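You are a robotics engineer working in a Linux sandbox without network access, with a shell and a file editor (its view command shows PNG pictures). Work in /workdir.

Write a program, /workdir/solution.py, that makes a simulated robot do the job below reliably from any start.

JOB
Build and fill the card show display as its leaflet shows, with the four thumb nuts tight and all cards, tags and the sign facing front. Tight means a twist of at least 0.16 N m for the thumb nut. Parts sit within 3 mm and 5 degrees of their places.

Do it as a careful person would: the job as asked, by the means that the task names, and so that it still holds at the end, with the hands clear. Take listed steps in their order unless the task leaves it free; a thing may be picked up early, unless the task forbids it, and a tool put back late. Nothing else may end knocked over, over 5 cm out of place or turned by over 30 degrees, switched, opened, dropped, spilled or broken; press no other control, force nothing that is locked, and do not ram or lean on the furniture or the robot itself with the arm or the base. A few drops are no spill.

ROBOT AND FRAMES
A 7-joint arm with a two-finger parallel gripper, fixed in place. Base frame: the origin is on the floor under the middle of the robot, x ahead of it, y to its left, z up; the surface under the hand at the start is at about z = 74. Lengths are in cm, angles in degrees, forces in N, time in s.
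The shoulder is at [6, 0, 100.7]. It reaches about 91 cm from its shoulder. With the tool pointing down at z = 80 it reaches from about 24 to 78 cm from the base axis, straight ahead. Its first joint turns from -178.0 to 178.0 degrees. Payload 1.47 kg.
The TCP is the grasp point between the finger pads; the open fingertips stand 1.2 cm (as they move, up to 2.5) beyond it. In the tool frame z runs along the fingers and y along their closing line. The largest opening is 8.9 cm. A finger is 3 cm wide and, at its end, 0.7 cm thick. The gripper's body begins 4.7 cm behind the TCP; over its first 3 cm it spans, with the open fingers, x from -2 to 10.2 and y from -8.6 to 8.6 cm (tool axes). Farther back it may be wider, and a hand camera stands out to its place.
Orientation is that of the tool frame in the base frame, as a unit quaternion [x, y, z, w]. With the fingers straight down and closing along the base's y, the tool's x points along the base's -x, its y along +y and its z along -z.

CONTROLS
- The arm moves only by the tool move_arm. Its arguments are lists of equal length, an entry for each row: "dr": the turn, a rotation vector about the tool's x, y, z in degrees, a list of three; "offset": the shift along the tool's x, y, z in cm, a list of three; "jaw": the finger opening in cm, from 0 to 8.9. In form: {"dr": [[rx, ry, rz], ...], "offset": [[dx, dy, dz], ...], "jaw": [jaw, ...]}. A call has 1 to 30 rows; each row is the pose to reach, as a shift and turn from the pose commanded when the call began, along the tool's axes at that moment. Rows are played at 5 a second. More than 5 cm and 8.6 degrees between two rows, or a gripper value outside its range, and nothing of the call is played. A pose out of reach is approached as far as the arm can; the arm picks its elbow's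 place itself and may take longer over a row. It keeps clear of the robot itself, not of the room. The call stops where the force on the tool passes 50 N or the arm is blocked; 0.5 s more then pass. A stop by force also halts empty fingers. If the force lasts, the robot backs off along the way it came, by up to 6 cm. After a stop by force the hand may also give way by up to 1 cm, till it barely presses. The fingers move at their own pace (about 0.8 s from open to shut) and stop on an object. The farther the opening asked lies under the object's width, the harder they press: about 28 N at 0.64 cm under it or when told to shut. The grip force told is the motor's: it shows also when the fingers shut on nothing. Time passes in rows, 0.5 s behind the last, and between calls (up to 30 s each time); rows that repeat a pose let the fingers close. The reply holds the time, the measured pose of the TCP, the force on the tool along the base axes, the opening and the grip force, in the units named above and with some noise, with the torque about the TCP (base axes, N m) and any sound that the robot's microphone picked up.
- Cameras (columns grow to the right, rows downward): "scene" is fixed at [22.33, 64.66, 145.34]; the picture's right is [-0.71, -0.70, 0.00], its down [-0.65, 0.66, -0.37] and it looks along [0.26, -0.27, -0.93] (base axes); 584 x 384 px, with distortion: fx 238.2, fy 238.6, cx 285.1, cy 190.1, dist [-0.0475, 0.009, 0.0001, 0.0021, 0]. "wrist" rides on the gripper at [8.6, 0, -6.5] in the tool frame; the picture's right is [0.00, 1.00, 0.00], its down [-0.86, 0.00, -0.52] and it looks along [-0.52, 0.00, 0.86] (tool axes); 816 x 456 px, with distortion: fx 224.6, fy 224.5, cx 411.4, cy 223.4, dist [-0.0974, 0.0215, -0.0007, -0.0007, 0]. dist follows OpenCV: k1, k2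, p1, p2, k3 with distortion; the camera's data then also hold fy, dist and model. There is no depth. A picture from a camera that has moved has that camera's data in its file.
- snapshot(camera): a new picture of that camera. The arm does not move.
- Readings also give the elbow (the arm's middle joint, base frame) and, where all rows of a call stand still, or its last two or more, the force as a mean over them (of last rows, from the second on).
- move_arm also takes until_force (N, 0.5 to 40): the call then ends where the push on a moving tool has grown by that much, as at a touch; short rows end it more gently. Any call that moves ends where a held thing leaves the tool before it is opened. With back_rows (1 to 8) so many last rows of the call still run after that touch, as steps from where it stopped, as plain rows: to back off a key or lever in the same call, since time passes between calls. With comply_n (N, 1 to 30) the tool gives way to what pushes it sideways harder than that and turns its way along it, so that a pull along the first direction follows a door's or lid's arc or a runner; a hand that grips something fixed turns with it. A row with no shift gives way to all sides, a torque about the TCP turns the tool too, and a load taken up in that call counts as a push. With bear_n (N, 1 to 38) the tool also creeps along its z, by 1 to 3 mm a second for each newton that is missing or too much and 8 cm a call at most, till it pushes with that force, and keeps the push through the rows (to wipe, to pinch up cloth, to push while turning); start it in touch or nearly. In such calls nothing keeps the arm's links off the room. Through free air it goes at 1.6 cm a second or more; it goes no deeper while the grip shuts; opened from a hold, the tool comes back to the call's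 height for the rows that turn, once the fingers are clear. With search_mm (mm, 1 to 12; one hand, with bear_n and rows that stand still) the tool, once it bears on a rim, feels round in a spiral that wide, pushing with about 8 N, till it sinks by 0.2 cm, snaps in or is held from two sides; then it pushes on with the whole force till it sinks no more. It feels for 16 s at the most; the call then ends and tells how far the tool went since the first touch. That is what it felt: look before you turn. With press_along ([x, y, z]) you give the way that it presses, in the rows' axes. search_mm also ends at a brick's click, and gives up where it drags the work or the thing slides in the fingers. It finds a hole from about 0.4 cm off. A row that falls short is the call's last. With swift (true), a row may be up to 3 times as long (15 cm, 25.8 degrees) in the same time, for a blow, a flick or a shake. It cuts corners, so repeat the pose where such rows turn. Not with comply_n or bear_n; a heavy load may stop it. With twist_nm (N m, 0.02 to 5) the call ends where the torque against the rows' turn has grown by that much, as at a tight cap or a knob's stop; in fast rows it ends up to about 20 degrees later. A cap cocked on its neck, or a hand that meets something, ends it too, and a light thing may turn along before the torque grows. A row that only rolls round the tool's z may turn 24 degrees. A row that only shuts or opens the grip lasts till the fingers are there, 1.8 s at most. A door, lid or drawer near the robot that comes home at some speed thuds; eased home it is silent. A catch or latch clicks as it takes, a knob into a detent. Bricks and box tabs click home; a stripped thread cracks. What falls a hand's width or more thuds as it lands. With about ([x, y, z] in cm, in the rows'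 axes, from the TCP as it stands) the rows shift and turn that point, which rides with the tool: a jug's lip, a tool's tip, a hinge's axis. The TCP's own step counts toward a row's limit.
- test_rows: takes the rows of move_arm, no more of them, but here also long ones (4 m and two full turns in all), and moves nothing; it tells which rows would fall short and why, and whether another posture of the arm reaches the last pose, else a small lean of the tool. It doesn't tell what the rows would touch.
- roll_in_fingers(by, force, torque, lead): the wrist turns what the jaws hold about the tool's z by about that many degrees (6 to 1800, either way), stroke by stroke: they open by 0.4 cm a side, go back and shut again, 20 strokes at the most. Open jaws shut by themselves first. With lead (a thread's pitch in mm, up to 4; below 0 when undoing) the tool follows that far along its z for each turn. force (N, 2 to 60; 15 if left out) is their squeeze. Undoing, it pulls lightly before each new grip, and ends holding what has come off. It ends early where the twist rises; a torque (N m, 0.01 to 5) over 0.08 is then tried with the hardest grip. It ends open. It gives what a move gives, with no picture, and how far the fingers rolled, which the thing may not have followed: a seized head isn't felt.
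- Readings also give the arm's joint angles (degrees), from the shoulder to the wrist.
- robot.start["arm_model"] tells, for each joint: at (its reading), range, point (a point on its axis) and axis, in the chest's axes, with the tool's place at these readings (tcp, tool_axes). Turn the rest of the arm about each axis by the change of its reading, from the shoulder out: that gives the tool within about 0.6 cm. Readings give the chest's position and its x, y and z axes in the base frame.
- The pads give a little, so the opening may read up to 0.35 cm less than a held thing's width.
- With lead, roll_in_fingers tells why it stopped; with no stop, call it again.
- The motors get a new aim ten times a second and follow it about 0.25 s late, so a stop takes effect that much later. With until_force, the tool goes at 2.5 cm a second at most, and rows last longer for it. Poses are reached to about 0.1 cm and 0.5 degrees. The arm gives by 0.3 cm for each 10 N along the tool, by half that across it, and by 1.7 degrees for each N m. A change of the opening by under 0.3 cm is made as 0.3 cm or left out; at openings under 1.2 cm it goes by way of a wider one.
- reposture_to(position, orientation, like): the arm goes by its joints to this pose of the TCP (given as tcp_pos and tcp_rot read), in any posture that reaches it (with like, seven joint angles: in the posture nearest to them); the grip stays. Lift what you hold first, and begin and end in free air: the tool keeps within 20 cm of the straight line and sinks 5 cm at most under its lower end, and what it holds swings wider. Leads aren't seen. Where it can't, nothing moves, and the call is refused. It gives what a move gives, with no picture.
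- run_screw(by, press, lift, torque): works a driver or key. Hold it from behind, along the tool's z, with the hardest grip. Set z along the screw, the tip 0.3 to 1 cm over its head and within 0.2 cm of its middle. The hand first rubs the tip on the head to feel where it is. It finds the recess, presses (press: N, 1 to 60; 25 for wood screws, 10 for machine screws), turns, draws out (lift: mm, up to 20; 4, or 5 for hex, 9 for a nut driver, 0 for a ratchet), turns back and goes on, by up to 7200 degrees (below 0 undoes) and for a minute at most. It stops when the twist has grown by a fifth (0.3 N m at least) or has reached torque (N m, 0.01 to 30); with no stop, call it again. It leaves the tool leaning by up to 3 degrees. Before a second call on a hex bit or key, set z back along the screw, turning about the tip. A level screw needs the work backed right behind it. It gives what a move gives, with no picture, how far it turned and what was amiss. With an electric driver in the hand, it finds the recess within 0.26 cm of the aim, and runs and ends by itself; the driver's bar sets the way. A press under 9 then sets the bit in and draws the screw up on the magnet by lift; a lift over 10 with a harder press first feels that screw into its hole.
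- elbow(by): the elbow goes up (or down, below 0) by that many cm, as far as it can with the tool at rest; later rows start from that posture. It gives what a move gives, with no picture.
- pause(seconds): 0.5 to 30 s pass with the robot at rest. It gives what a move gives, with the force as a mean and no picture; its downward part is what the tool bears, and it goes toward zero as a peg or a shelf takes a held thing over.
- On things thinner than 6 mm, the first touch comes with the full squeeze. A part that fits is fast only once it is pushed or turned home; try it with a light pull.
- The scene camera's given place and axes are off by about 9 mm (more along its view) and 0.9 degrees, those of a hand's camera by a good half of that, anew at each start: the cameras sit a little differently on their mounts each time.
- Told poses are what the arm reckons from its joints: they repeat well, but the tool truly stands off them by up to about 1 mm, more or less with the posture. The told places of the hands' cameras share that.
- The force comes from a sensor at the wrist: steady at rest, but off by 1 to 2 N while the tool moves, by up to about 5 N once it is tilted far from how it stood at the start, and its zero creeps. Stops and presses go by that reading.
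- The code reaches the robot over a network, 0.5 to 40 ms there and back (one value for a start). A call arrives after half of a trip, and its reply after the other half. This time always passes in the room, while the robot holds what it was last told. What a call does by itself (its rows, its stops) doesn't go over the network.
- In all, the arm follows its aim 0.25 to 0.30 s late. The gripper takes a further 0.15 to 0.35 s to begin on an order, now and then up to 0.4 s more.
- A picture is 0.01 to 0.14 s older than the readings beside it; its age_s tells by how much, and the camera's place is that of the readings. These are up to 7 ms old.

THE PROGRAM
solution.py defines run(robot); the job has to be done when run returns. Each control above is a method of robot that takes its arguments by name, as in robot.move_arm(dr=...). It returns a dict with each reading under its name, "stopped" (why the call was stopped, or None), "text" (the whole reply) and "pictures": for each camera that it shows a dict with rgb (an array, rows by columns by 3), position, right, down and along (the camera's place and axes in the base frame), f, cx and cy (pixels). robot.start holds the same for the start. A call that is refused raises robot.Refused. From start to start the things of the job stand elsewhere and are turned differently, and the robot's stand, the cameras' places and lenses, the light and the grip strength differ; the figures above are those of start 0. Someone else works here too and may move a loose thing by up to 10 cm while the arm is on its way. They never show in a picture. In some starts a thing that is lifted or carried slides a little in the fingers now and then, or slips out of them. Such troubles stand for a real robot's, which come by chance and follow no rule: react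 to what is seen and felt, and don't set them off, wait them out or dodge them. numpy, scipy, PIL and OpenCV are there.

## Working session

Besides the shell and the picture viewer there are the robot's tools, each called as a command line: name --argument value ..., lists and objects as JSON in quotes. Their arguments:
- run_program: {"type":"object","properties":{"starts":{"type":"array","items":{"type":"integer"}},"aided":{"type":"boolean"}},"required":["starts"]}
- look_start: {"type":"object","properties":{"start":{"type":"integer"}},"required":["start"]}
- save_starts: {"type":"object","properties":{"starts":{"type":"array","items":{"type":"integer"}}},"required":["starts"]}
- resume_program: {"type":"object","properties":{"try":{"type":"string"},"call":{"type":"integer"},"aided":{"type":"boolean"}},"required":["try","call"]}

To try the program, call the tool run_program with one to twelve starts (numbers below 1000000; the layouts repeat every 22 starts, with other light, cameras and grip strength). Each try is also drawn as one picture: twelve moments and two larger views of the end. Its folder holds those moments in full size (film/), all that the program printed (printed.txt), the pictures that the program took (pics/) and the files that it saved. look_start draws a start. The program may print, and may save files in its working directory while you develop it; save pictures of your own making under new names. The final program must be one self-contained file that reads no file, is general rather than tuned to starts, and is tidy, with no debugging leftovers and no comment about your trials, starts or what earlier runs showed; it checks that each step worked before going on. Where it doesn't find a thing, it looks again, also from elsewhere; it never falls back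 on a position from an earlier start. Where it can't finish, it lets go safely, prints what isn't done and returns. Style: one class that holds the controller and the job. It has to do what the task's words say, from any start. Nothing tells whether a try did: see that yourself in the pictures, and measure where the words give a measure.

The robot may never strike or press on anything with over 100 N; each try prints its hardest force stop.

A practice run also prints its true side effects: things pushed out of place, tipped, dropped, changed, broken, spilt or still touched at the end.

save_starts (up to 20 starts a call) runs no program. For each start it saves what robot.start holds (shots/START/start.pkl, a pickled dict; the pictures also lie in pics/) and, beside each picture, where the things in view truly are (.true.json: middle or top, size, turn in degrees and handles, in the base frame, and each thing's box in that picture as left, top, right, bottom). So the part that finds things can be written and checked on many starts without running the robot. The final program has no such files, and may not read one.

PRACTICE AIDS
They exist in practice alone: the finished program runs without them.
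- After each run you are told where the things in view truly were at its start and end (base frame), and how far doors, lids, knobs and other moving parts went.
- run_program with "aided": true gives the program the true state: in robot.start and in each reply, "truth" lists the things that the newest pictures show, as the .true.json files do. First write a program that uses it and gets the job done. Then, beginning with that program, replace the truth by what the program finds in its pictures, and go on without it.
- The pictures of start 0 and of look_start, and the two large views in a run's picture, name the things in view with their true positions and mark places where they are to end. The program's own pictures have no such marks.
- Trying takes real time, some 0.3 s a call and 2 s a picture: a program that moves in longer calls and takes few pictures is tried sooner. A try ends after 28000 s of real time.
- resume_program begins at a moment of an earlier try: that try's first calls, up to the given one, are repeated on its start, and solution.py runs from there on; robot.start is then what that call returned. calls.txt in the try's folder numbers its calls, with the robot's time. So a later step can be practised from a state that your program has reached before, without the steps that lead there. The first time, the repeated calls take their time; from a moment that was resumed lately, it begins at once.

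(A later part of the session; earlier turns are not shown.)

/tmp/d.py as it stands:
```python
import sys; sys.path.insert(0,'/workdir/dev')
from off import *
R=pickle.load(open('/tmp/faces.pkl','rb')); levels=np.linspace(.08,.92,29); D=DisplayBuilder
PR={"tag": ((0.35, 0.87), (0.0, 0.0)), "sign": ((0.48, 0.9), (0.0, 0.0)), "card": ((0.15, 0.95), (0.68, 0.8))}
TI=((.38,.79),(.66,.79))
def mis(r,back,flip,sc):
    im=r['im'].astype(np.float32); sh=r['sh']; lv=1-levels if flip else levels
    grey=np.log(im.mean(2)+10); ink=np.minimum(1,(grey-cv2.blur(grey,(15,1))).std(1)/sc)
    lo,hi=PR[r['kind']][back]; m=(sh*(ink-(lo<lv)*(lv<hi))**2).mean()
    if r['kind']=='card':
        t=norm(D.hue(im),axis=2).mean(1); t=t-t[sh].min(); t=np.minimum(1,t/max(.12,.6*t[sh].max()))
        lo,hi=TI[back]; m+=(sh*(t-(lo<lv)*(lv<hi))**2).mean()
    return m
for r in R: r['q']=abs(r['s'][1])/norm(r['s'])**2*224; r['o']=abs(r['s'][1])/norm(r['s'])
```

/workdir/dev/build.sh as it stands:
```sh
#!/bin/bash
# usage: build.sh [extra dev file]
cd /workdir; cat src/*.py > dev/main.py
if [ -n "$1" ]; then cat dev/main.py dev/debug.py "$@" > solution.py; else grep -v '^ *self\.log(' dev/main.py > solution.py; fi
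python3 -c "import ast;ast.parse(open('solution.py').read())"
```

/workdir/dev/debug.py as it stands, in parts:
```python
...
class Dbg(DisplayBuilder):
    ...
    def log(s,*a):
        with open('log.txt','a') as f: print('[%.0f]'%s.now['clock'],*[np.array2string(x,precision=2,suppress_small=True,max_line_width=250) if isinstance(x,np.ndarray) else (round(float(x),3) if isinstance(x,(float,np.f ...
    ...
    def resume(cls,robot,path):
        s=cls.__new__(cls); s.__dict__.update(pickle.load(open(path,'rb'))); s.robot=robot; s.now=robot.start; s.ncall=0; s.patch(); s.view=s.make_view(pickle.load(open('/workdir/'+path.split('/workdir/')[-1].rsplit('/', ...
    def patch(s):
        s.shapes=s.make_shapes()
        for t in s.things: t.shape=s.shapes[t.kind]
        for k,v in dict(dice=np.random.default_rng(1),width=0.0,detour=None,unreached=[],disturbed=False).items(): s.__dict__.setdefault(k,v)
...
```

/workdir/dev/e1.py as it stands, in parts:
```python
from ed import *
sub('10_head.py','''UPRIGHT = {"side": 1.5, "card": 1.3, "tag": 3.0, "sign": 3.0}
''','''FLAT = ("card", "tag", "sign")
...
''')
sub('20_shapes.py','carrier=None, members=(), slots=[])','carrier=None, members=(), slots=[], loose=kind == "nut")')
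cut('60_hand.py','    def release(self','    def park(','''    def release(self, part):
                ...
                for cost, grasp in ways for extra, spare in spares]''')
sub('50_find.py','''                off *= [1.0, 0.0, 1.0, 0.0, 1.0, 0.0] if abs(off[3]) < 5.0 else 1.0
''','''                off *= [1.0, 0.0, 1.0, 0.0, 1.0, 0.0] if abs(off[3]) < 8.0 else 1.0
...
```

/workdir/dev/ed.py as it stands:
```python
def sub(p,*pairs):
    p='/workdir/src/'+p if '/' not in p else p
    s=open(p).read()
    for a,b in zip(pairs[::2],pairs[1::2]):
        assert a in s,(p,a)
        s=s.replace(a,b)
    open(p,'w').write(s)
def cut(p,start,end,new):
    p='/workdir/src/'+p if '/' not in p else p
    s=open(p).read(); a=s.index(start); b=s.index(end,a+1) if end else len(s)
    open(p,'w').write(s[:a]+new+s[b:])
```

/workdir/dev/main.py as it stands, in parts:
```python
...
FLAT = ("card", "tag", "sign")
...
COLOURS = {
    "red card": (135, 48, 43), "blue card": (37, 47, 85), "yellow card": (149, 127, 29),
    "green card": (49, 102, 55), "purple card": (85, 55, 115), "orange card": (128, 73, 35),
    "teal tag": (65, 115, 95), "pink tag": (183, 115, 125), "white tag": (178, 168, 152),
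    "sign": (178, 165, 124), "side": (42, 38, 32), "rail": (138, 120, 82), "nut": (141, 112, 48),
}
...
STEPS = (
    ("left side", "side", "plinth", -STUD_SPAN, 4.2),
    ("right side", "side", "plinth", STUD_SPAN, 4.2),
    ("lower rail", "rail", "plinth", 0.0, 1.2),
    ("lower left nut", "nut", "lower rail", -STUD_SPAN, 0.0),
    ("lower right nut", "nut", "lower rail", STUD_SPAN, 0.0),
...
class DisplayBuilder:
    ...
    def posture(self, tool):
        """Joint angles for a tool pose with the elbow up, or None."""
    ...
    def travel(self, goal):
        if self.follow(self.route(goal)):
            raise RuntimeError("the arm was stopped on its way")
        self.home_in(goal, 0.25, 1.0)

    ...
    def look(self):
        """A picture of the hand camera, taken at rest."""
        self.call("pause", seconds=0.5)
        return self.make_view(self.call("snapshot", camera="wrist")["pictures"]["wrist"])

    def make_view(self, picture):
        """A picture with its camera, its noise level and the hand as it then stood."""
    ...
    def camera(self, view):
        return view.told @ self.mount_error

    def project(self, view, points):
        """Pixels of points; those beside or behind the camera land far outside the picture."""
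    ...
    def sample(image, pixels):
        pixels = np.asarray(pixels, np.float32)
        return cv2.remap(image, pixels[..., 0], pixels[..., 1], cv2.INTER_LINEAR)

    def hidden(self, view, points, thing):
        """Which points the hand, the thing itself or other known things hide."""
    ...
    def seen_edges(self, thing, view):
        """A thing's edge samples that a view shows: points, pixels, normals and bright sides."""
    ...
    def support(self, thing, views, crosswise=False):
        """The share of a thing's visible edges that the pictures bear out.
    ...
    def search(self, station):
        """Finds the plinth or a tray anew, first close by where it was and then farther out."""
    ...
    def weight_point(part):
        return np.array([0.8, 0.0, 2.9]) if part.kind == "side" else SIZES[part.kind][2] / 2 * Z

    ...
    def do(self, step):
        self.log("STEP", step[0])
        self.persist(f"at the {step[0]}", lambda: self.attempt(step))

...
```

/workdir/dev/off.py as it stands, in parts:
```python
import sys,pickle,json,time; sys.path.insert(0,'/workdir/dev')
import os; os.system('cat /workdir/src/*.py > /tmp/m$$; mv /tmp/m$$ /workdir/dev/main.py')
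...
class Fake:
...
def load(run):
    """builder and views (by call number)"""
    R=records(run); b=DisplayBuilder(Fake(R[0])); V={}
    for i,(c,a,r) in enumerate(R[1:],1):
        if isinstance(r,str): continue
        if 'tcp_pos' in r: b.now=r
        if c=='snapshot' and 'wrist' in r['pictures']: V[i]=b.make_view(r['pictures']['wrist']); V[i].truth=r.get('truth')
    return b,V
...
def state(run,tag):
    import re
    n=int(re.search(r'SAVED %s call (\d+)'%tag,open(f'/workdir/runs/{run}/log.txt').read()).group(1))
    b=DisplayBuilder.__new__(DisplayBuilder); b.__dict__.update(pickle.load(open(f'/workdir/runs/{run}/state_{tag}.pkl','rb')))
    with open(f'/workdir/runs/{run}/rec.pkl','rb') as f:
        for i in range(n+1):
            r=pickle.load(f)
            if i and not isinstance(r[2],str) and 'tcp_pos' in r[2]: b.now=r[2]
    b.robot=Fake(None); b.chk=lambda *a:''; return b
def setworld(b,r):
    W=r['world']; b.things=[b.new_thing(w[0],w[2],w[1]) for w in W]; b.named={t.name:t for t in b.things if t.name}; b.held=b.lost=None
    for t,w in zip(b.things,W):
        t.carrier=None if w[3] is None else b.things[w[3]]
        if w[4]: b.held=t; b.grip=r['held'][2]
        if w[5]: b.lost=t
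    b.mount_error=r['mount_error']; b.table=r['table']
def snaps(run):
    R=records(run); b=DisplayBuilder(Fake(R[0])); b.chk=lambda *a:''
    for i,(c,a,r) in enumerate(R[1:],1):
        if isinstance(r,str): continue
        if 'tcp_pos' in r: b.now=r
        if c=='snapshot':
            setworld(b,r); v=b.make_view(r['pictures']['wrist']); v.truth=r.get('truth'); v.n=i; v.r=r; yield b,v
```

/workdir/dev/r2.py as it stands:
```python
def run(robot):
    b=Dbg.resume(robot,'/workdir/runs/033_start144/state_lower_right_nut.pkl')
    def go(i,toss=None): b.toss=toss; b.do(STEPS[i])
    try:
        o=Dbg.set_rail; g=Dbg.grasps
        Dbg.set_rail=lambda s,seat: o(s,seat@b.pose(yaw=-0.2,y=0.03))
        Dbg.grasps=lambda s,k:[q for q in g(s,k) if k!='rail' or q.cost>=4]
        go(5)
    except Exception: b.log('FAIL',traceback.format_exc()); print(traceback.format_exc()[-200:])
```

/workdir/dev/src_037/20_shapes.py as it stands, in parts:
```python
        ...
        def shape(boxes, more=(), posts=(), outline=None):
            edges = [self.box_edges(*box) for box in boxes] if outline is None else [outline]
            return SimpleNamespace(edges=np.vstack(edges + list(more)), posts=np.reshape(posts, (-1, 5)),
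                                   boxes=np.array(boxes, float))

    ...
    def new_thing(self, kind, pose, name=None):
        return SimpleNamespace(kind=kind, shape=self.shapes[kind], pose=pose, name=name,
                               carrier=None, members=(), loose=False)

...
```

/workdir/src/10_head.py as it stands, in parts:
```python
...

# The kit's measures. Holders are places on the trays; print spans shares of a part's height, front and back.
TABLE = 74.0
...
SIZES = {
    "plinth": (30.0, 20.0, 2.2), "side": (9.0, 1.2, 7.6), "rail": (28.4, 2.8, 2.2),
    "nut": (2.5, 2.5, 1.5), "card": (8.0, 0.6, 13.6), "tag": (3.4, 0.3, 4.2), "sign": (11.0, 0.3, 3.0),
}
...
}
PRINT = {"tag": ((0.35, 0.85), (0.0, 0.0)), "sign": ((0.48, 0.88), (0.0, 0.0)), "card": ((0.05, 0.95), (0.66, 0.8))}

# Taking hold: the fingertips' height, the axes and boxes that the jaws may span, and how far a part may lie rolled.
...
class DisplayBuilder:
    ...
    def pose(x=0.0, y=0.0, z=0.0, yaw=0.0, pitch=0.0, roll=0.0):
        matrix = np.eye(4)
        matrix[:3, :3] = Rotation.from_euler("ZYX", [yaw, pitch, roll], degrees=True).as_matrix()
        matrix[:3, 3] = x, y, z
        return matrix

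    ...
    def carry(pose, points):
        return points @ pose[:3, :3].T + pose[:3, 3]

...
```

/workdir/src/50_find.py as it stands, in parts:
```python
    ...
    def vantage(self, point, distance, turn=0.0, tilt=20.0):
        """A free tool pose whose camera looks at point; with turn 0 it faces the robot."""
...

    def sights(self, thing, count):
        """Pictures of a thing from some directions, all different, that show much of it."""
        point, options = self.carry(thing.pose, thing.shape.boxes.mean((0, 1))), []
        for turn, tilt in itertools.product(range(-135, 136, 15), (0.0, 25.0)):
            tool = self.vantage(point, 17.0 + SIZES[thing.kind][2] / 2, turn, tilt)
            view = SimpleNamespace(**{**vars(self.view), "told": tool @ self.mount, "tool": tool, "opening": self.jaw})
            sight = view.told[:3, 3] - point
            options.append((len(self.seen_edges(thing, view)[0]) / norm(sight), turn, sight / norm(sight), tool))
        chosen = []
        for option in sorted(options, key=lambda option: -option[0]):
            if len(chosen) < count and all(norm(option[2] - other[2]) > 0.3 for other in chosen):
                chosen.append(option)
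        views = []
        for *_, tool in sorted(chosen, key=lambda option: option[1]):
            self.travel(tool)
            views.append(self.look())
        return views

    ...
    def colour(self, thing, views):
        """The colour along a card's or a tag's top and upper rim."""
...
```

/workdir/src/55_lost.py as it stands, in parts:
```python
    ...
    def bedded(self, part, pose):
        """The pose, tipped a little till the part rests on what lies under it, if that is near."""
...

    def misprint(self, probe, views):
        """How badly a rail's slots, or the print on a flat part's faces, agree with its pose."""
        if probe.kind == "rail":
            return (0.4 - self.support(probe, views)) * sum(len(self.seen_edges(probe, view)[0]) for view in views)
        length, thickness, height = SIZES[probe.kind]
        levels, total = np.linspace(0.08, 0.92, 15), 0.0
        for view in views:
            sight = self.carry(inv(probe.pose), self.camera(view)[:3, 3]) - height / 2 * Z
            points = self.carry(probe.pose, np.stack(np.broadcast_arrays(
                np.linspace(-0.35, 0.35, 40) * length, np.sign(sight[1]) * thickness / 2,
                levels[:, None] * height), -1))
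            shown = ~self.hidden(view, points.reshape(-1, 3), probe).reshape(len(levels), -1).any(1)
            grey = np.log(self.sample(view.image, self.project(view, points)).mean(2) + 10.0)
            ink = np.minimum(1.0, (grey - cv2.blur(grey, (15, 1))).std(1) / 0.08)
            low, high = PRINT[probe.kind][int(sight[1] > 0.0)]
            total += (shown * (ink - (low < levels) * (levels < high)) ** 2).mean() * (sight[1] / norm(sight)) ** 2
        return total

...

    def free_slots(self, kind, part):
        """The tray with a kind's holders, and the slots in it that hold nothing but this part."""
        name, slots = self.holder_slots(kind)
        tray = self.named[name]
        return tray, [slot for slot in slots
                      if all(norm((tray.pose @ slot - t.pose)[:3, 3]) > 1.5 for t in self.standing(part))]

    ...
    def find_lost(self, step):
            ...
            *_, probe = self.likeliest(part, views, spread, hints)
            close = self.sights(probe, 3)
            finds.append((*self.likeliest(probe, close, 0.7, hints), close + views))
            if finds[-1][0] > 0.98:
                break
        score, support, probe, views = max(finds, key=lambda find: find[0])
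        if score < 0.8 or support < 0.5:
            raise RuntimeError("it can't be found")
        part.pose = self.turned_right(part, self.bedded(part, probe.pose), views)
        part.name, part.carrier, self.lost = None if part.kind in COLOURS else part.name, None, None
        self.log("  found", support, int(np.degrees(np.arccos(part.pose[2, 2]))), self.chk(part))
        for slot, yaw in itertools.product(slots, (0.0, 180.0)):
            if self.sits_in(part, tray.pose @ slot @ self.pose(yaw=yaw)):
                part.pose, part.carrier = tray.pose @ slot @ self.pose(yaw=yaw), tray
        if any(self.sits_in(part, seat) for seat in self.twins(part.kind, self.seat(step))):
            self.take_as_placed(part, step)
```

View /workdir/view/a.png

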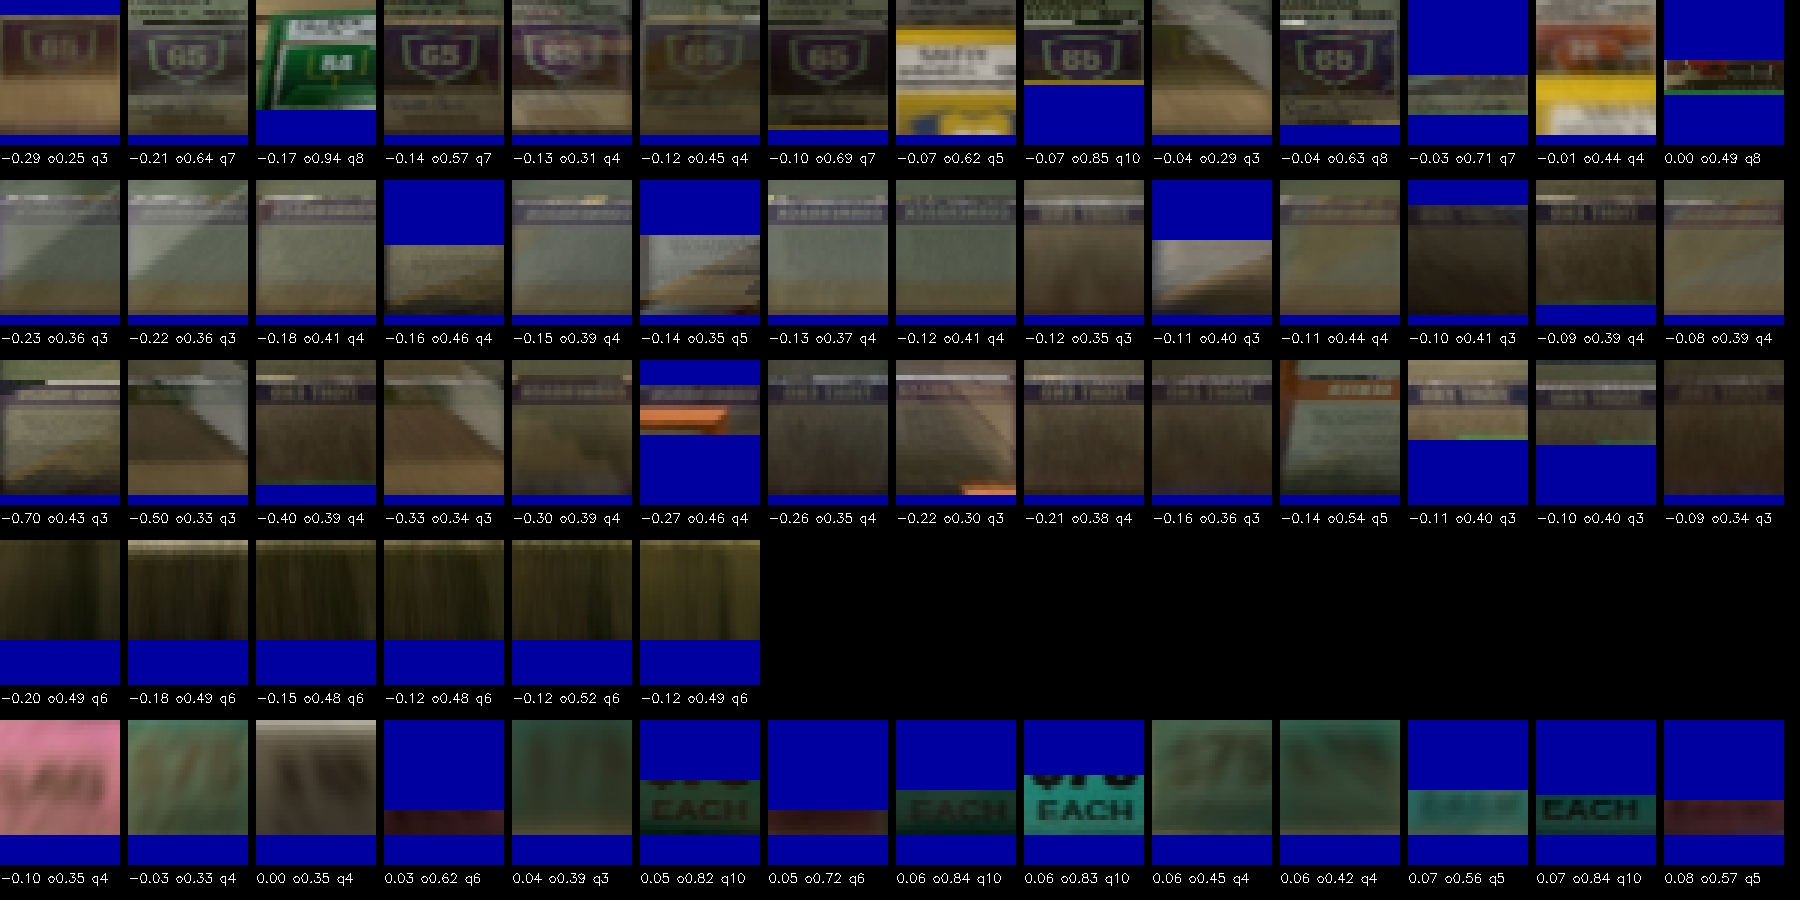

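```bash
cd /workdir; cat /tmp/d.py > /tmp/d2.py; cat >> /tmp/d2.py <<'E'
def mis2(r,back,flip,sc,w):
    im=r['im'].astype(np.float32); sh=r['sh']; lv=1-levels if flip else levels
    grey=np.log(im.mean(2)+20); ink=np.minimum(1,(grey-cv2.blur(grey,(15,1))).std(1)/sc)
    lo,hi=PR[r['kind']][back]; m=(sh*(ink-(lo<lv)*(lv<hi))**2).mean()
    if r['kind']=='card':
        d=np.log((np.array(COLOURS[r['name']])+20)/210.); d/=norm(d)
        t=np.log(im+20).mean(1)@d
        lo,hi=TI[back]; mod=((lo<lv)*(lv<hi))*1.
        ok=sh[w:]*sh[:-w]; st=np.tanh((t[w:]-t[:-w])/.25); ms=mod[w:]-mod[:-w]
        m-=(ok*st*ms).sum()/w/4
    return m
for sc,w in ((.08,2),(.08,3),(.11,3)):
  print('scale',sc,w)
  for k in FLAT:
    for back in (0,1):
        for lo,hi in ((.3,.45),(.45,.6),(.6,1)):
            S=[r for r in R if r['kind']==k and int(r['s'][1]>0)==back and lo<r['o']<hi and norm(r['s'])<32 and r['sh'][19:27].all()][::2][:200]
            if len(S)<5: continue
            M=np.array([[mis2(r,back^a,f,sc,w) for a,f in ((0,0),(0,1),(1,0),(1,1))] for r in S]); M=M[:,1:]-M[:,:1]
            if w==3 or k=='card': print(' ',k,'back' if back else 'front',lo,len(S),' flip',np.percentile(M[:,0],[2,10,50]),' face',np.percentile(M[:,1:].min(1),[2,10,50]))
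E
python3 /tmp/d2.py
```

```text
scale 0.08 2
  card front 0.3 200  flip [0.17 0.35 0.49]  face [0.17 0.33 0.55]
  card front 0.45 112  flip [0.1  0.3  0.57]  face [-0.08  0.04  0.59]
  card front 0.6 116  flip [0.15 0.2  0.53]  face [0.16 0.38 0.7 ]
  card back 0.3 200  flip [0.04 0.3  0.54]  face [-0.24  0.17  0.38]
  card back 0.45 12  flip [0.03 0.11 0.44]  face [-0.34 -0.18  0.27]
  card back 0.6 11  flip [0.13 0.18 0.46]  face [0.18 0.3  0.49]
scale 0.08 3
  card front 0.3 200  flip [0.18 0.38 0.54]  face [0.19 0.35 0.58]
  card front 0.45 112  flip [0.11 0.27 0.6 ]  face [-0.    0.05  0.6 ]
  card front 0.6 116  flip [0.16 0.27 0.52]  face [0.17 0.33 0.66]
  card back 0.3 200  flip [0.08 0.33 0.53]  face [-0.19  0.19  0.38]
  card back 0.45 12  flip [0.16 0.18 0.43]  face [-0.21 -0.06  0.27]
  card back 0.6 11  flip [0.3  0.33 0.52]  face [0.29 0.39 0.56]
  tag front 0.3 168  flip [0.08 0.21 0.29]  face [-0.04  0.2   0.4 ]
  tag front 0.45 200  flip [0.17 0.24 0.29]  face [0.11 0.26 0.45]
  tag front 0.6 113  flip [0.2  0.24 0.28]  face [0.28 0.41 0.48]
  tag back 0.3 200  flip [0. 0. 0.]  face [0.09 0.14 0.25]
  tag back 0.45 106  flip [0. 0. 0.]  face [0.13 0.2  0.26]
  tag back 0.6 23  flip [0. 0. 0.]  face [0.14 0.2  0.28]
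  sign front 0.3 35  flip [0.23 0.31 0.42]  face [0.2  0.35 0.46]
  sign front 0.45 27  flip [0.23 0.29 0.42]  face [0.34 0.41 0.48]
  sign front 0.6 33  flip [0.4  0.42 0.45]  face [0.47 0.47 0.48]
  sign back 0.3 10  flip [0. 0. 0.]  face [0.01 0.01 0.04]
  sign back 0.45 28  flip [0. 0. 0.]  face [-0.29 -0.15 -0.01]
scale 0.11 3
  card front 0.3 200  flip [0.15 0.36 0.53]  face [0.04 0.19 0.41]
  card front 0.45 112  flip [0.09 0.26 0.59]  face [-0.07 -0.01  0.45]
  card front 0.6 116  flip [0.15 0.26 0.52]  face [0.12 0.28 0.57]
  card back 0.3 200  flip [0.06 0.33 0.52]  face [0.05 0.32 0.51]
  card back 0.45 12  flip [0.16 0.19 0.41]  face [-0.02  0.13  0.34]
  card back 0.6 11  flip [0.3  0.32 0.5 ]  face [0.45 0.54 0.71]
  tag front 0.3 168  flip [0.01 0.11 0.28]  face [-0.2  -0.02  0.27]
  tag front 0.45 200  flip [0.09 0.22 0.29]  face [-0.06  0.12  0.36]
  tag front 0.6 113  flip [0.2  0.26 0.29]  face [0.18 0.34 0.44]
  tag back 0.3 200  flip [0. 0. 0.]  face [0.19 0.23 0.3 ]
  tag back 0.45 106  flip [0. 0. 0.]  face [0.21 0.26 0.31]
  tag back 0.6 23  flip [0. 0. 0.]  face [0.19 0.26 0.32]
  sign front 0.3 35  flip [0.12 0.21 0.41]  face [0.02 0.19 0.41]
  sign front 0.45 27  flip [0.23 0.31 0.45]  face [0.29 0.36 0.46]
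  sign front 0.6 33  flip [0.4  0.42 0.47]  face [0.44 0.45 0.48]
  sign back 0.3 10  flip [0. 0. 0.]  face [0.04 0.05 0.07]
  sign back 0.45 28  flip [0. 0. 0.]  face [-0.08 -0.05  0.05]
```

```bash
cd /workdir; cat > /tmp/e.py <<'E'
import sys; sys.path.insert(0,'/workdir/dev')
from ed import *
sub('10_head.py','''PRINT = {"tag": ((0.35, 0.85), (0.0, 0.0)), "sign": ((0.48, 0.88), (0.0, 0.0)), "card": ((0.05, 0.95), (0.66, 0.8))}
''','''
# What tells how a flat part is turned: the shares of its height, front and back, that bear print or a card's colour.
LEVELS = np.linspace(0.08, 0.92, 29)
PRINT = {"tag": ((0.35, 0.87), (0.0, 0.0)), "sign": ((0.48, 0.9), (0.0, 0.0)), "card": ((0.15, 0.95), (0.68, 0.8))}
CARD_TINT = ((0.38, 0.79), (0.66, 0.79))
PAPER = 190.0
''',"# The kit's measures. Holders are places on the trays; print spans shares of a part's height, front and back.","# The kit's measures; holders are places on the trays.")
sub('20_shapes.py','carrier=None, members=(), loose=False)','carrier=None, members=(), loose=False, doubtful=False)')
sub('50_find.py','''            view = SimpleNamespace(**{**vars(self.view), "told": tool @ self.mount, "tool": tool, "opening": self.jaw})
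''','''            view = self.foreseen(tool)
''','''    def sights(self, thing, count):''','''    def foreseen(self, tool):
        """A stand-in for the view from a tool pose, to tell what it would show."""
        return SimpleNamespace(**{**vars(self.view), "told": tool @ self.mount, "tool": tool, "opening": self.jaw})

    def sights(self, thing, count):''')
cut('55_lost.py','    def misprint(self','    def free_slots','''    def face(self, part, view):
        """Of the face that a flat part shows: its pixels and how well they show, by level, and 1 for the back."""
        length, thickness, height = SIZES[part.kind]
        sight = self.carry(inv(part.pose), self.camera(view)[:3, 3]) - height / 2 * Z
        points = self.carry(part.pose, np.stack(np.broadcast_arrays(
            np.linspace(-0.35, 0.35, 40) * length, np.sign(sight[1]) * thickness / 2, LEVELS[:, None] * height), -1))
        pixels = self.project(view, points)
        shown = ~self.hidden(view, points[:, ::3].reshape(-1, 3), part).reshape(len(LEVELS), -1).any(1)
        shown &= ((pixels > 0.0) & (pixels < view.image.shape[1::-1])).all((1, 2))
        return pixels, shown * (sight[1] / norm(sight) * min(1.0, 25.0 / norm(sight))) ** 2, int(sight[1] > 0.0)

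    def face_views(self, part):
        """A picture of each face of a flat part that stands, from where it shows best."""
        point, options, views = self.carry(part.pose, self.weight_point(part)), ([], []), []
        for turn, tilt in itertools.product(range(-150, 151, 15), (0.0, -15.0)):
            tool = self.vantage(point, 17.0 + SIZES[part.kind][2] / 2, turn, tilt)
            _, shown, back = self.face(part, self.foreseen(tool))
            if self.posture(tool) is not None:
                options[back].append((shown @ LEVELS ** 2, tool))
        for some in filter(None, options):
            self.travel(max(some, key=lambda option: option[0])[1])
            views.append(self.look())
        return views

    def misprint(self, probe, view):
        """How badly a rail's slots, or the print on a flat part's face, agree with its pose."""
        if probe.kind == "rail":
            return (0.4 - self.support(probe, [view])) * len(self.seen_edges(probe, view)[0])
        pixels, shown, back = self.face(probe, view)
        logs = np.log(self.sample(view.image, pixels) + 20.0)
        grey = logs.mean(2)
        ink = np.minimum(1.0, (grey - cv2.blur(grey, (15, 1))).std(1) / 0.09)
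        printed, tinted = (1.0 * (low < LEVELS) * (LEVELS < high)
                           for low, high in (PRINT[probe.kind][back], CARD_TINT[back]))
        miss = (shown * (ink - printed) ** 2).mean()
        if probe.kind == "card":
            dye = np.log(np.add(COLOURS[probe.name], 20.0) / (PAPER + 20.0))
            tint = logs.mean(1) @ dye / norm(dye)
            borders = np.minimum(shown[3:], shown[:-3]) * (tinted[3:] - tinted[:-3])
            miss -= borders @ np.tanh((tint[3:] - tint[:-3]) / 0.25) / 12.0
        return miss

    def turned_right(self, part, pose, views):
        """Of the poses with the same outline, the one that print and former pose speak for, and any doubt of it."""
        if part.kind == "nut":
            return pose @ self.pose(yaw=np.degrees(np.arctan2(-pose[2, 0], pose[2, 1]))), False
        if part.kind == "side":
            return pose, False
        middle, options = self.pose(z=SIZES[part.kind][2] / 2), []
        for yaw, roll in itertools.product((0.0, 180.0), repeat=2):
            probe = self.probe(part)
            probe.pose = pose @ middle @ self.pose(yaw=yaw, roll=roll) @ inv(middle)
            kept = (probe.pose[:3, :3] * part.pose[:3, :3]).sum(0)
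            miss = sum(self.misprint(probe, view) for view in views) - 0.3 * (kept.min() > 0.85 and not part.doubtful)
            options.append((miss - kept @ (0.01, 0.0, 0.005), probe.pose))
        self.log("  print", part.doubtful, np.array([option[0] for option in options]))
        best, second, *_ = sorted(options, key=lambda option: option[0])
        return best[1], part.kind in FLAT and second[0] - best[0] < 0.2

''')
sub('55_lost.py','''        part.pose = self.turned_right(part, self.bedded(part, probe.pose), views)
''','''        part.pose, part.doubtful = self.turned_right(part, self.bedded(part, probe.pose), views)
        if part.doubtful and abs(part.pose[2, 1]) < 0.7:
            part.pose, part.doubtful = self.turned_right(part, part.pose, views + self.face_views(part))
''')
sub('/workdir/dev/debug.py',"for t in s.things: t.shape=s.shapes[t.kind]","for t in s.things: t.shape=s.shapes[t.kind]; t.__dict__.setdefault('doubtful',False)")
sub('/workdir/dev/off.py',"    b.robot=Fake(None); b.chk","    for t in b.things: t.__dict__.setdefault('doubtful',False)\n    b.view=b.make_view(pickle.load(open(f'/workdir/runs/{run}/rec.pkl','rb'))['pictures']['wrist'])\n    b.robot=Fake(None); b.chk")
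E
python3 /tmp/e.py; cat > /tmp/a.py <<'E'
import sys; sys.path.insert(0,'/workdir/dev')
from off import *
import re,glob
# every recorded find of a flat part: the new scores, without the prior
for d in sorted(glob.glob('/workdir/runs/037*')):
    run=d.split('/')[-1]; L=open(d+'/log.txt').read()
    F=[(int(a),int(t),x) for a,n,t,x in re.findall(r'\[(\d+)\] LOST (\w+ card|\w+ tag|sign) (?:(?!LOST).)*?\[(\d+)\]   found ([^\n]*)',L,re.S)]
    if not F: continue
    V=[]; pend=None
    for b,v in snaps(run):
        c=b.now['clock']
        if pend is not None:
            name,VV,W,x=pend; pend=None
            p=[t for t in b.things if (t.name or t.kind)==name][0]; pose=p.pose
            T=b.things; lost=b.lost; held=b.held; setworld(b,W); p=b.lost; p.doubtful=True; p.pose=pose
            print(run[-3:],name,x[:40],end=' '); b.turned_right(p,pose,VV)
        for a,t,x in F:
            if a<=c<=t+.5:
                V.append(v)
                if round(c)==t: pend=(b.lost.name or b.lost.kind,V[-6:],v.r,x); V=[]
E
python3 /tmp/a.py
```

```text
146 yellow card 0.749 0 T:0.0 -0.1 0.1 tilt 0   print True [-0.05  0.18  0.05  0.15]
147 yellow card 0.863 4 T:0.0 0.0 -0.0 tilt 4 !!   print True [0.14 0.2  0.19 0.2 ]
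148 white tag 0.905 0 T:0.0 -0.0 -0.0 tilt 0   print True [0.   0.16 0.22 0.06]
148 white tag 0.965 89 T:-0.0 0.0 0.0 tilt 90 !!   print True [0.76 1.52 1.53 1.89]
148 white tag 0.863 106 T:0.0 -0.0 0.0 tilt 109 !!   print True [0.19 2.26 2.27 1.91]
148 white tag 0.924 89 T:-0.0 -0.0 -0.0 tilt 90 !!   print True [0.19 2.48 2.49 2.06]
148 white tag 0.866 90 T:0.0 0.0 -0.0 tilt 90 !!   print True [0.02 1.87 1.86 0.05]
148 white tag 0.929 90 T:0.0 0.0 0.0 tilt 90 !!   print True [-0.01  2.52  2.52  0.02]
148 white tag 0.904 0 T:0.0 -0.0 0.0 tilt 180 !!   print True [0.02 0.08 0.12 0.03]
148 yellow card 0.755 0 T:0.0 -0.1 0.1 tilt 0   print True [-0.06  0.19  0.05  0.16]
148 purple card 0.912 0 T:0.0 -0.0 0.1 tilt 0   print True [-0.06  0.22  0.07  0.15]
149 yellow card 0.786 4 T:-0.0 -0.1 -0.0 tilt 4 !!   print True [0.05 0.25 0.13 0.21]
149 purple card 0.831 0 T:-0.0 0.0 0.1 tilt 0   print True [-0.02  0.14  0.03  0.15]
150 yellow card 0.779 0 T:-0.0 0.1 0.0 tilt 0   print True [-0.07  0.18  0.05  0.11]
154 yellow card 0.775 0 T:-0.0 -0.1 0.0 tilt 0   print True [-0.04  0.15  0.04  0.13]
154 purple card 0.807 0 T:-0.1 -0.0 0.0 tilt 0   print True [-0.03  0.17  0.05  0.14]
155 green card 0.514 75 T:0.2 0.4 -0.1 tilt 80 !!   print True [-0.09  3.18  1.61  1.36]
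155 purple card 0.845 0 T:-0.0 -0.0 -0.1 tilt 0   print True [-0.01  0.1   0.04  0.11]
155 green card 0.862 89 T:-0.1 0.0 -0.0 tilt 90 !!   print True [-1.29  4.52  1.62  1.75]
155 green card 0.933 89 T:-0.0 -0.0 0.0 tilt 90 !!   print True [-1.12  3.59  1.21  1.85]
155 green card 0.827 12 T:-0.1 -0.0 0.1 tilt 12 !!   print True [-0.05  0.21  0.12  0.08]
155 yellow card 0.814 0 T:-0.1 -0.0 0.0 tilt 0   print True [-0.06  0.19  0.05  0.13]
```

```bash
cd /workdir; grep SAVED runs/037_start148/log.txt | sed -n '18,32p'; grep SAVED runs/037_start153/log.txt | head -8; grep SAVED runs/037_start152/log.txt | tail -14 | head -6
cat > dev/rm.py <<'E'
#!/usr/bin/env python3
# rm.py run tag body [run tag body ...] : one resume program for several moments
import sys,re,os
a=sys.argv[1:]; out="def run(robot):\n    c=robot.start.get('clock',0)\n    try:\n"
for run,tag,body in zip(a[::3],a[1::3],a[2::3]):
    d='/workdir/runs/'+run; t,n=map(int,re.search(r'\[(\d+)\] SAVED %s call (\d+)'%tag,open(d+'/log.txt').read()).groups())
    off=len(re.findall(r'(?m)^ *\d',open(d+'/calls.txt').read()))-len(open(d+'/calls.log').readlines())
    print('resume',run,'at',n+off,'t',t)
    out+=f"        if abs(c-{t})<2:\n            b=Dbg.resume(robot,'{d}/state_{tag}.pkl')\n            def go(i,toss=None): b.toss=toss; b.do(STEPS[i])\n            {body}\n            return\n"
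out+="        print('NO MOMENT',c)\n    except Exception: b.log('FAIL',traceback.format_exc()); print(traceback.format_exc()[-200:])\n"
open('/workdir/dev/r2.py','w').write(out); os.system('/workdir/dev/build.sh dev/r2.py')
E
chmod +x dev/rm.py
```

```text
[1731] SAVED found9 call 631
[1786] SAVED put10 call 651
[1819] SAVED found11 call 669
[1855] SAVED retry12 call 682
[1905] SAVED found13 call 703
[1955] SAVED put14 call 723
[1992] SAVED found15 call 742
[2096] SAVED put16 call 790
[2138] SAVED found17 call 809
[2234] SAVED white_tag call 862
[2321] SAVED pink_tag call 913
[2406] SAVED teal_tag call 964
[2550] SAVED sign call 1044
[2640] SAVED blue_card call 1094
[2750] SAVED red_card call 1156
[82] SAVED explored call 38
[162] SAVED left_side call 84
[356] SAVED right_side call 190
[362] SAVED retry1 call 193
[413] SAVED found2 call 215
[442] SAVED retry3 call 224
[551] SAVED retry4 call 267
[666] SAVED retry5 call 309
[757] SAVED lower_right_nut call 259
[809] SAVED upper_rail call 292
[1014] SAVED upper_left_nut call 328
[1042] SAVED retry3 call 341
[1078] SAVED found4 call 361
[1078] SAVED retry5 call 361
```

```bash
cd /workdir; dev/rm.py 037_start153 found2 "go(2)" 037_start153 retry3 "go(2); go(3); go(4); go(5)" 037_start152 found4 "go(7)" 037_start148 put16 "b.lost.doubtful=True; go(8)"
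```

```text
resume 037_start153 at 215 t 413
resume 037_start153 at 224 t 442
resume 037_start152 at 361 t 1078
resume 037_start148 at 790 t 2096
```

resume_program --try "037_start153" --call 215 --aided true

```text
start 153: the program ran to its end; ended at 528 s after 52 calls; force stops 0; side effects: none; picture: runs/038_start153/film.png
truly, at the start (base frame, cm): display plinth middle [33.6, 36.9, 75.1], turned -119.0 degrees; slotted rail middle [61.6, 10.4, 76.0], turned 51.0 degrees; slotted rail middle [66.0, 6.9, 76.0], turned 51.0 degrees; stepped side middle [52.5, 8.8, 80.3], turned -39.0 degrees; stepped side middle [61.3, 19.7, 80.3], turned -39.0 degrees; red card slab middle [9.8, 61.1, 81.7], turned -44.0 degrees; blue card slab middle [0.1, 51.2, 81.7], turned -44.0 degrees; yellow card slab middle [16.2, 67.7, 81.7], turned -44.0 degrees; green card slab middle [6.5, 57.8, 81.7], turned -44.0 degrees; purple card slab middle [13.0, 64.4, 81.7], turned -44.0 degrees; orange card slab middle [3.3, 54.5, 81.7], turned -44.0 degrees; white price tag middle [12.9, 47.1, 77.0], turned -44.0 degrees; pink price tag middle [17.1, 51.4, 77.0], turned -44.0 degrees; teal price tag middle [8.7, 42.8, 77.0], turned -44.0 degrees; display sign middle [22.5, 57.3, 76.4], turned -44.0 degrees; thumb nut middle [45.5, 10.6, 75.6], turned 141.0 degrees
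truly, at the end (base frame, cm): display plinth middle [33.6, 36.8, 75.1], turned -119.0 degrees; slotted rail middle [34.6, 36.3, 79.5], turned 61.0 degrees; slotted rail middle [66.7, 6.4, 76.0], turned 51.0 degrees; stepped side middle [31.1, 23.7, 80.2], turned -119.0 degrees; stepped side middle [43.5, 46.0, 80.2], turned -119.0 degrees; red card slab middle [9.8, 61.1, 81.7], turned -44.0 degrees; blue card slab middle [0.1, 51.2, 81.7], turned -44.0 degrees; yellow card slab middle [16.2, 67.7, 81.7], turned -44.0 degrees; green card slab middle [6.5, 57.8, 81.7], turned -44.0 degrees; purple card slab middle [13.0, 64.4, 81.7], turned -44.0 degrees; orange card slab middle [3.3, 54.5, 81.7], turned -44.0 degrees; white price tag middle [12.9, 47.1, 77.0], turned -44.0 degrees; pink price tag middle [17.1, 51.4, 77.0], turned -44.0 degrees; teal price tag middle [8.7, 42.8, 77.0], turned -44.0 degrees; display sign middle [22.5, 57.3, 76.4], turned -44.0 degrees; thumb nut middle [45.5, 10.6, 75.6], turned 141.0 degrees
```

resume_program --try "037_start153" --call 224 --aided true

```text
start 153: the program ran to its end; ended at 1024 s after 146 calls; force stops 0; side effects: none; picture: runs/039_start153/film.png
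truly, at the start (base frame, cm): display plinth middle [33.6, 36.9, 75.1], turned -119.0 degrees; slotted rail middle [61.6, 10.4, 76.0], turned 51.0 degrees; slotted rail middle [66.0, 6.9, 76.0], turned 51.0 degrees; stepped side middle [52.5, 8.8, 80.3], turned -39.0 degrees; stepped side middle [61.3, 19.7, 80.3], turned -39.0 degrees; red card slab middle [9.8, 61.1, 81.7], turned -44.0 degrees; blue card slab middle [0.1, 51.2, 81.7], turned -44.0 degrees; yellow card slab middle [16.2, 67.7, 81.7], turned -44.0 degrees; green card slab middle [6.5, 57.8, 81.7], turned -44.0 degrees; purple card slab middle [13.0, 64.4, 81.7], turned -44.0 degrees; orange card slab middle [3.3, 54.5, 81.7], turned -44.0 degrees; white price tag middle [12.9, 47.1, 77.0], turned -44.0 degrees; pink price tag middle [17.1, 51.4, 77.0], turned -44.0 degrees; teal price tag middle [8.7, 42.8, 77.0], turned -44.0 degrees; display sign middle [22.5, 57.3, 76.4], turned -44.0 degrees; thumb nut middle [45.5, 10.6, 75.6], turned 141.0 degrees
truly, at the end (base frame, cm): display plinth middle [33.6, 36.8, 75.1], turned -119.0 degrees; slotted rail middle [40.0, 33.4, 83.5], turned 61.0 degrees; slotted rail middle [34.7, 36.3, 79.5], turned 61.0 degrees; stepped side middle [31.1, 23.6, 80.2], turned -119.0 degrees; stepped side middle [43.5, 46.1, 80.2], turned -119.0 degrees; red card slab middle [9.8, 61.1, 81.7], turned -44.0 degrees; blue card slab middle [0.1, 51.2, 81.7], turned -44.0 degrees; yellow card slab middle [16.2, 67.7, 81.7], turned -44.0 degrees; green card slab middle [6.5, 57.8, 81.7], turned -44.0 degrees; purple card slab middle [13.0, 64.4, 81.7], turned -44.0 degrees; orange card slab middle [3.3, 54.5, 81.7], turned -44.0 degrees; white price tag middle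 [12.9, 47.1, 77.0], turned -44.0 degrees; pink price tag middle [17.1, 51.4, 77.0], turned -44.0 degrees; teal price tag middle [8.7, 42.8, 77.0], turned -44.0 degrees; display sign middle [22.5, 57.3, 76.4], turned -44.0 degrees; thumb nut middle [45.5, 10.6, 75.6], turned 141.0 degrees
```

resume_program --try "037_start152" --call 361 --aided true

```text
start 152: the program ran to its end; ended at 1449 s after 101 calls; force stops 0; side effects: none; picture: runs/040_start152/film.png
truly, at the start (base frame, cm): display plinth middle [39.6, 38.8, 75.1], turned 51.0 degrees; slotted rail middle [65.1, 15.1, 76.0], turned -142.0 degrees; slotted rail middle [68.4, 10.1, 76.0], turned 45.0 degrees; stepped side middle [55.2, 13.4, 80.3], turned -45.0 degrees; stepped side middle [65.1, 23.3, 80.3], turned -45.0 degrees; red card slab middle [16.8, 65.1, 81.7], turned -46.0 degrees; blue card slab middle [6.9, 55.5, 81.7], turned -46.0 degrees; yellow card slab middle [23.4, 71.5, 81.7], turned -46.0 degrees; green card slab middle [13.5, 61.9, 81.7], turned -46.0 degrees; purple card slab middle [20.1, 68.3, 81.7], turned -46.0 degrees; orange card slab middle [10.2, 58.7, 81.7], turned -46.0 degrees; white price tag middle [19.6, 51.0, 77.0], turned -46.0 degrees; pink price tag middle [23.9, 55.2, 77.0], turned -46.0 degrees; teal price tag middle [15.3, 46.9, 77.0], turned -46.0 degrees; display sign middle [29.5, 61.0, 76.4], turned -46.0 degrees; thumb nut middle [46.7, 16.8, 75.6], turned 166.0 degrees
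truly, at the end (base frame, cm): display plinth middle [39.5, 38.8, 75.1], turned 52.0 degrees; slotted rail middle [38.6, 39.5, 79.5], turned -128.0 degrees; slotted rail middle [34.0, 43.3, 83.5], turned 52.0 degrees; stepped side middle [44.2, 51.5, 80.2], turned 51.0 degrees; stepped side middle [28.3, 31.4, 80.2], turned 52.0 degrees; red card slab middle [16.8, 65.1, 81.7], turned -46.0 degrees; blue card slab middle [6.9, 55.5, 81.7], turned -46.0 degrees; yellow card slab middle [23.4, 71.5, 81.7], turned -46.0 degrees; green card slab middle [13.5, 61.9, 81.7], turned -46.0 degrees; purple card slab middle [20.1, 68.3, 81.7], turned -46.0 degrees; orange card slab middle [10.2, 58.7, 81.7], turned -46.0 degrees; white price tag middle [19.6, 51.0, 77.0], turned -46.0 degrees; pink price tag middle [23.9, 55.2, 77.0], turned -46.0 degrees; teal price tag middle [15.3, 46.9, 77.0], turned -46.0 degrees; display sign middle [29.5, 61.0, 76.4], turned -46.0 degrees; thumb nut middle [26.0, 33.2, 85.3], turned -71.0 degrees
```

resume_program --try "037_start148" --call 790 --aided true

```text
start 148: the program ran to its end; ended at 2538 s after 192 calls; force stops 0; side effects: none; picture: runs/041_start148/film.png
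truly, at the start (base frame, cm): display plinth middle [24.6, 46.3, 75.1], turned 38.0 degrees; slotted rail middle [49.0, 20.3, 76.0], turned 44.0 degrees; slotted rail middle [56.9, 15.2, 75.8], turned 27.0 degrees; stepped side middle [39.7, 19.8, 80.3], turned -46.0 degrees; stepped side middle [49.7, 29.5, 80.3], turned -46.0 degrees; red card slab middle [2.9, 70.3, 81.7], turned -44.0 degrees; blue card slab middle [-6.7, 60.3, 81.7], turned -44.0 degrees; yellow card slab middle [9.3, 76.9, 81.7], turned -44.0 degrees; green card slab middle [-0.3, 66.9, 81.7], turned -44.0 degrees; purple card slab middle [6.1, 73.6, 81.7], turned -44.0 degrees; orange card slab middle [-3.5, 63.6, 81.7], turned -44.0 degrees; white price tag middle [6.1, 56.3, 77.0], turned -44.0 degrees; pink price tag middle [10.3, 60.6, 77.0], turned -44.0 degrees; teal price tag middle [1.9, 52.0, 77.0], turned -44.0 degrees; display sign middle [15.7, 66.5, 76.4], turned -44.0 degrees; thumb nut middle [33.0, 22.3, 75.6], turned 134.0 degrees
truly, at the end (base frame, cm): display plinth middle [24.6, 46.3, 75.1], turned 38.0 degrees; slotted rail middle [23.8, 47.2, 79.5], turned 38.0 degrees; slotted rail middle [20.1, 52.0, 83.5], turned 38.0 degrees; stepped side middle [32.1, 57.5, 80.2], turned 38.0 degrees; stepped side middle [11.9, 41.7, 80.2], turned 38.0 degrees; red card slab middle [2.9, 70.3, 81.7], turned -44.0 degrees; blue card slab middle [-6.7, 60.3, 81.7], turned -44.0 degrees; yellow card slab middle [9.3, 76.9, 81.7], turned -44.0 degrees; green card slab middle [-0.3, 67.0, 81.7], turned -44.0 degrees; purple card slab middle [6.1, 73.6, 81.7], turned -44.0 degrees; orange card slab middle [-3.5, 63.6, 81.7], turned -44.0 degrees; white price tag middle [27.3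, 42.8, 77.3], turned 38.0 degrees; pink price tag middle [10.3, 60.6, 77.0], turned -44.0 degrees; teal price tag middle [1.9, 52.0, 77.0], turned -44.0 degrees; display sign middle [15.7, 66.5, 76.4], turned -44.0 degrees; thumb nut middle [30.3, 59.9, 85.3], turned -119.0 degrees
```

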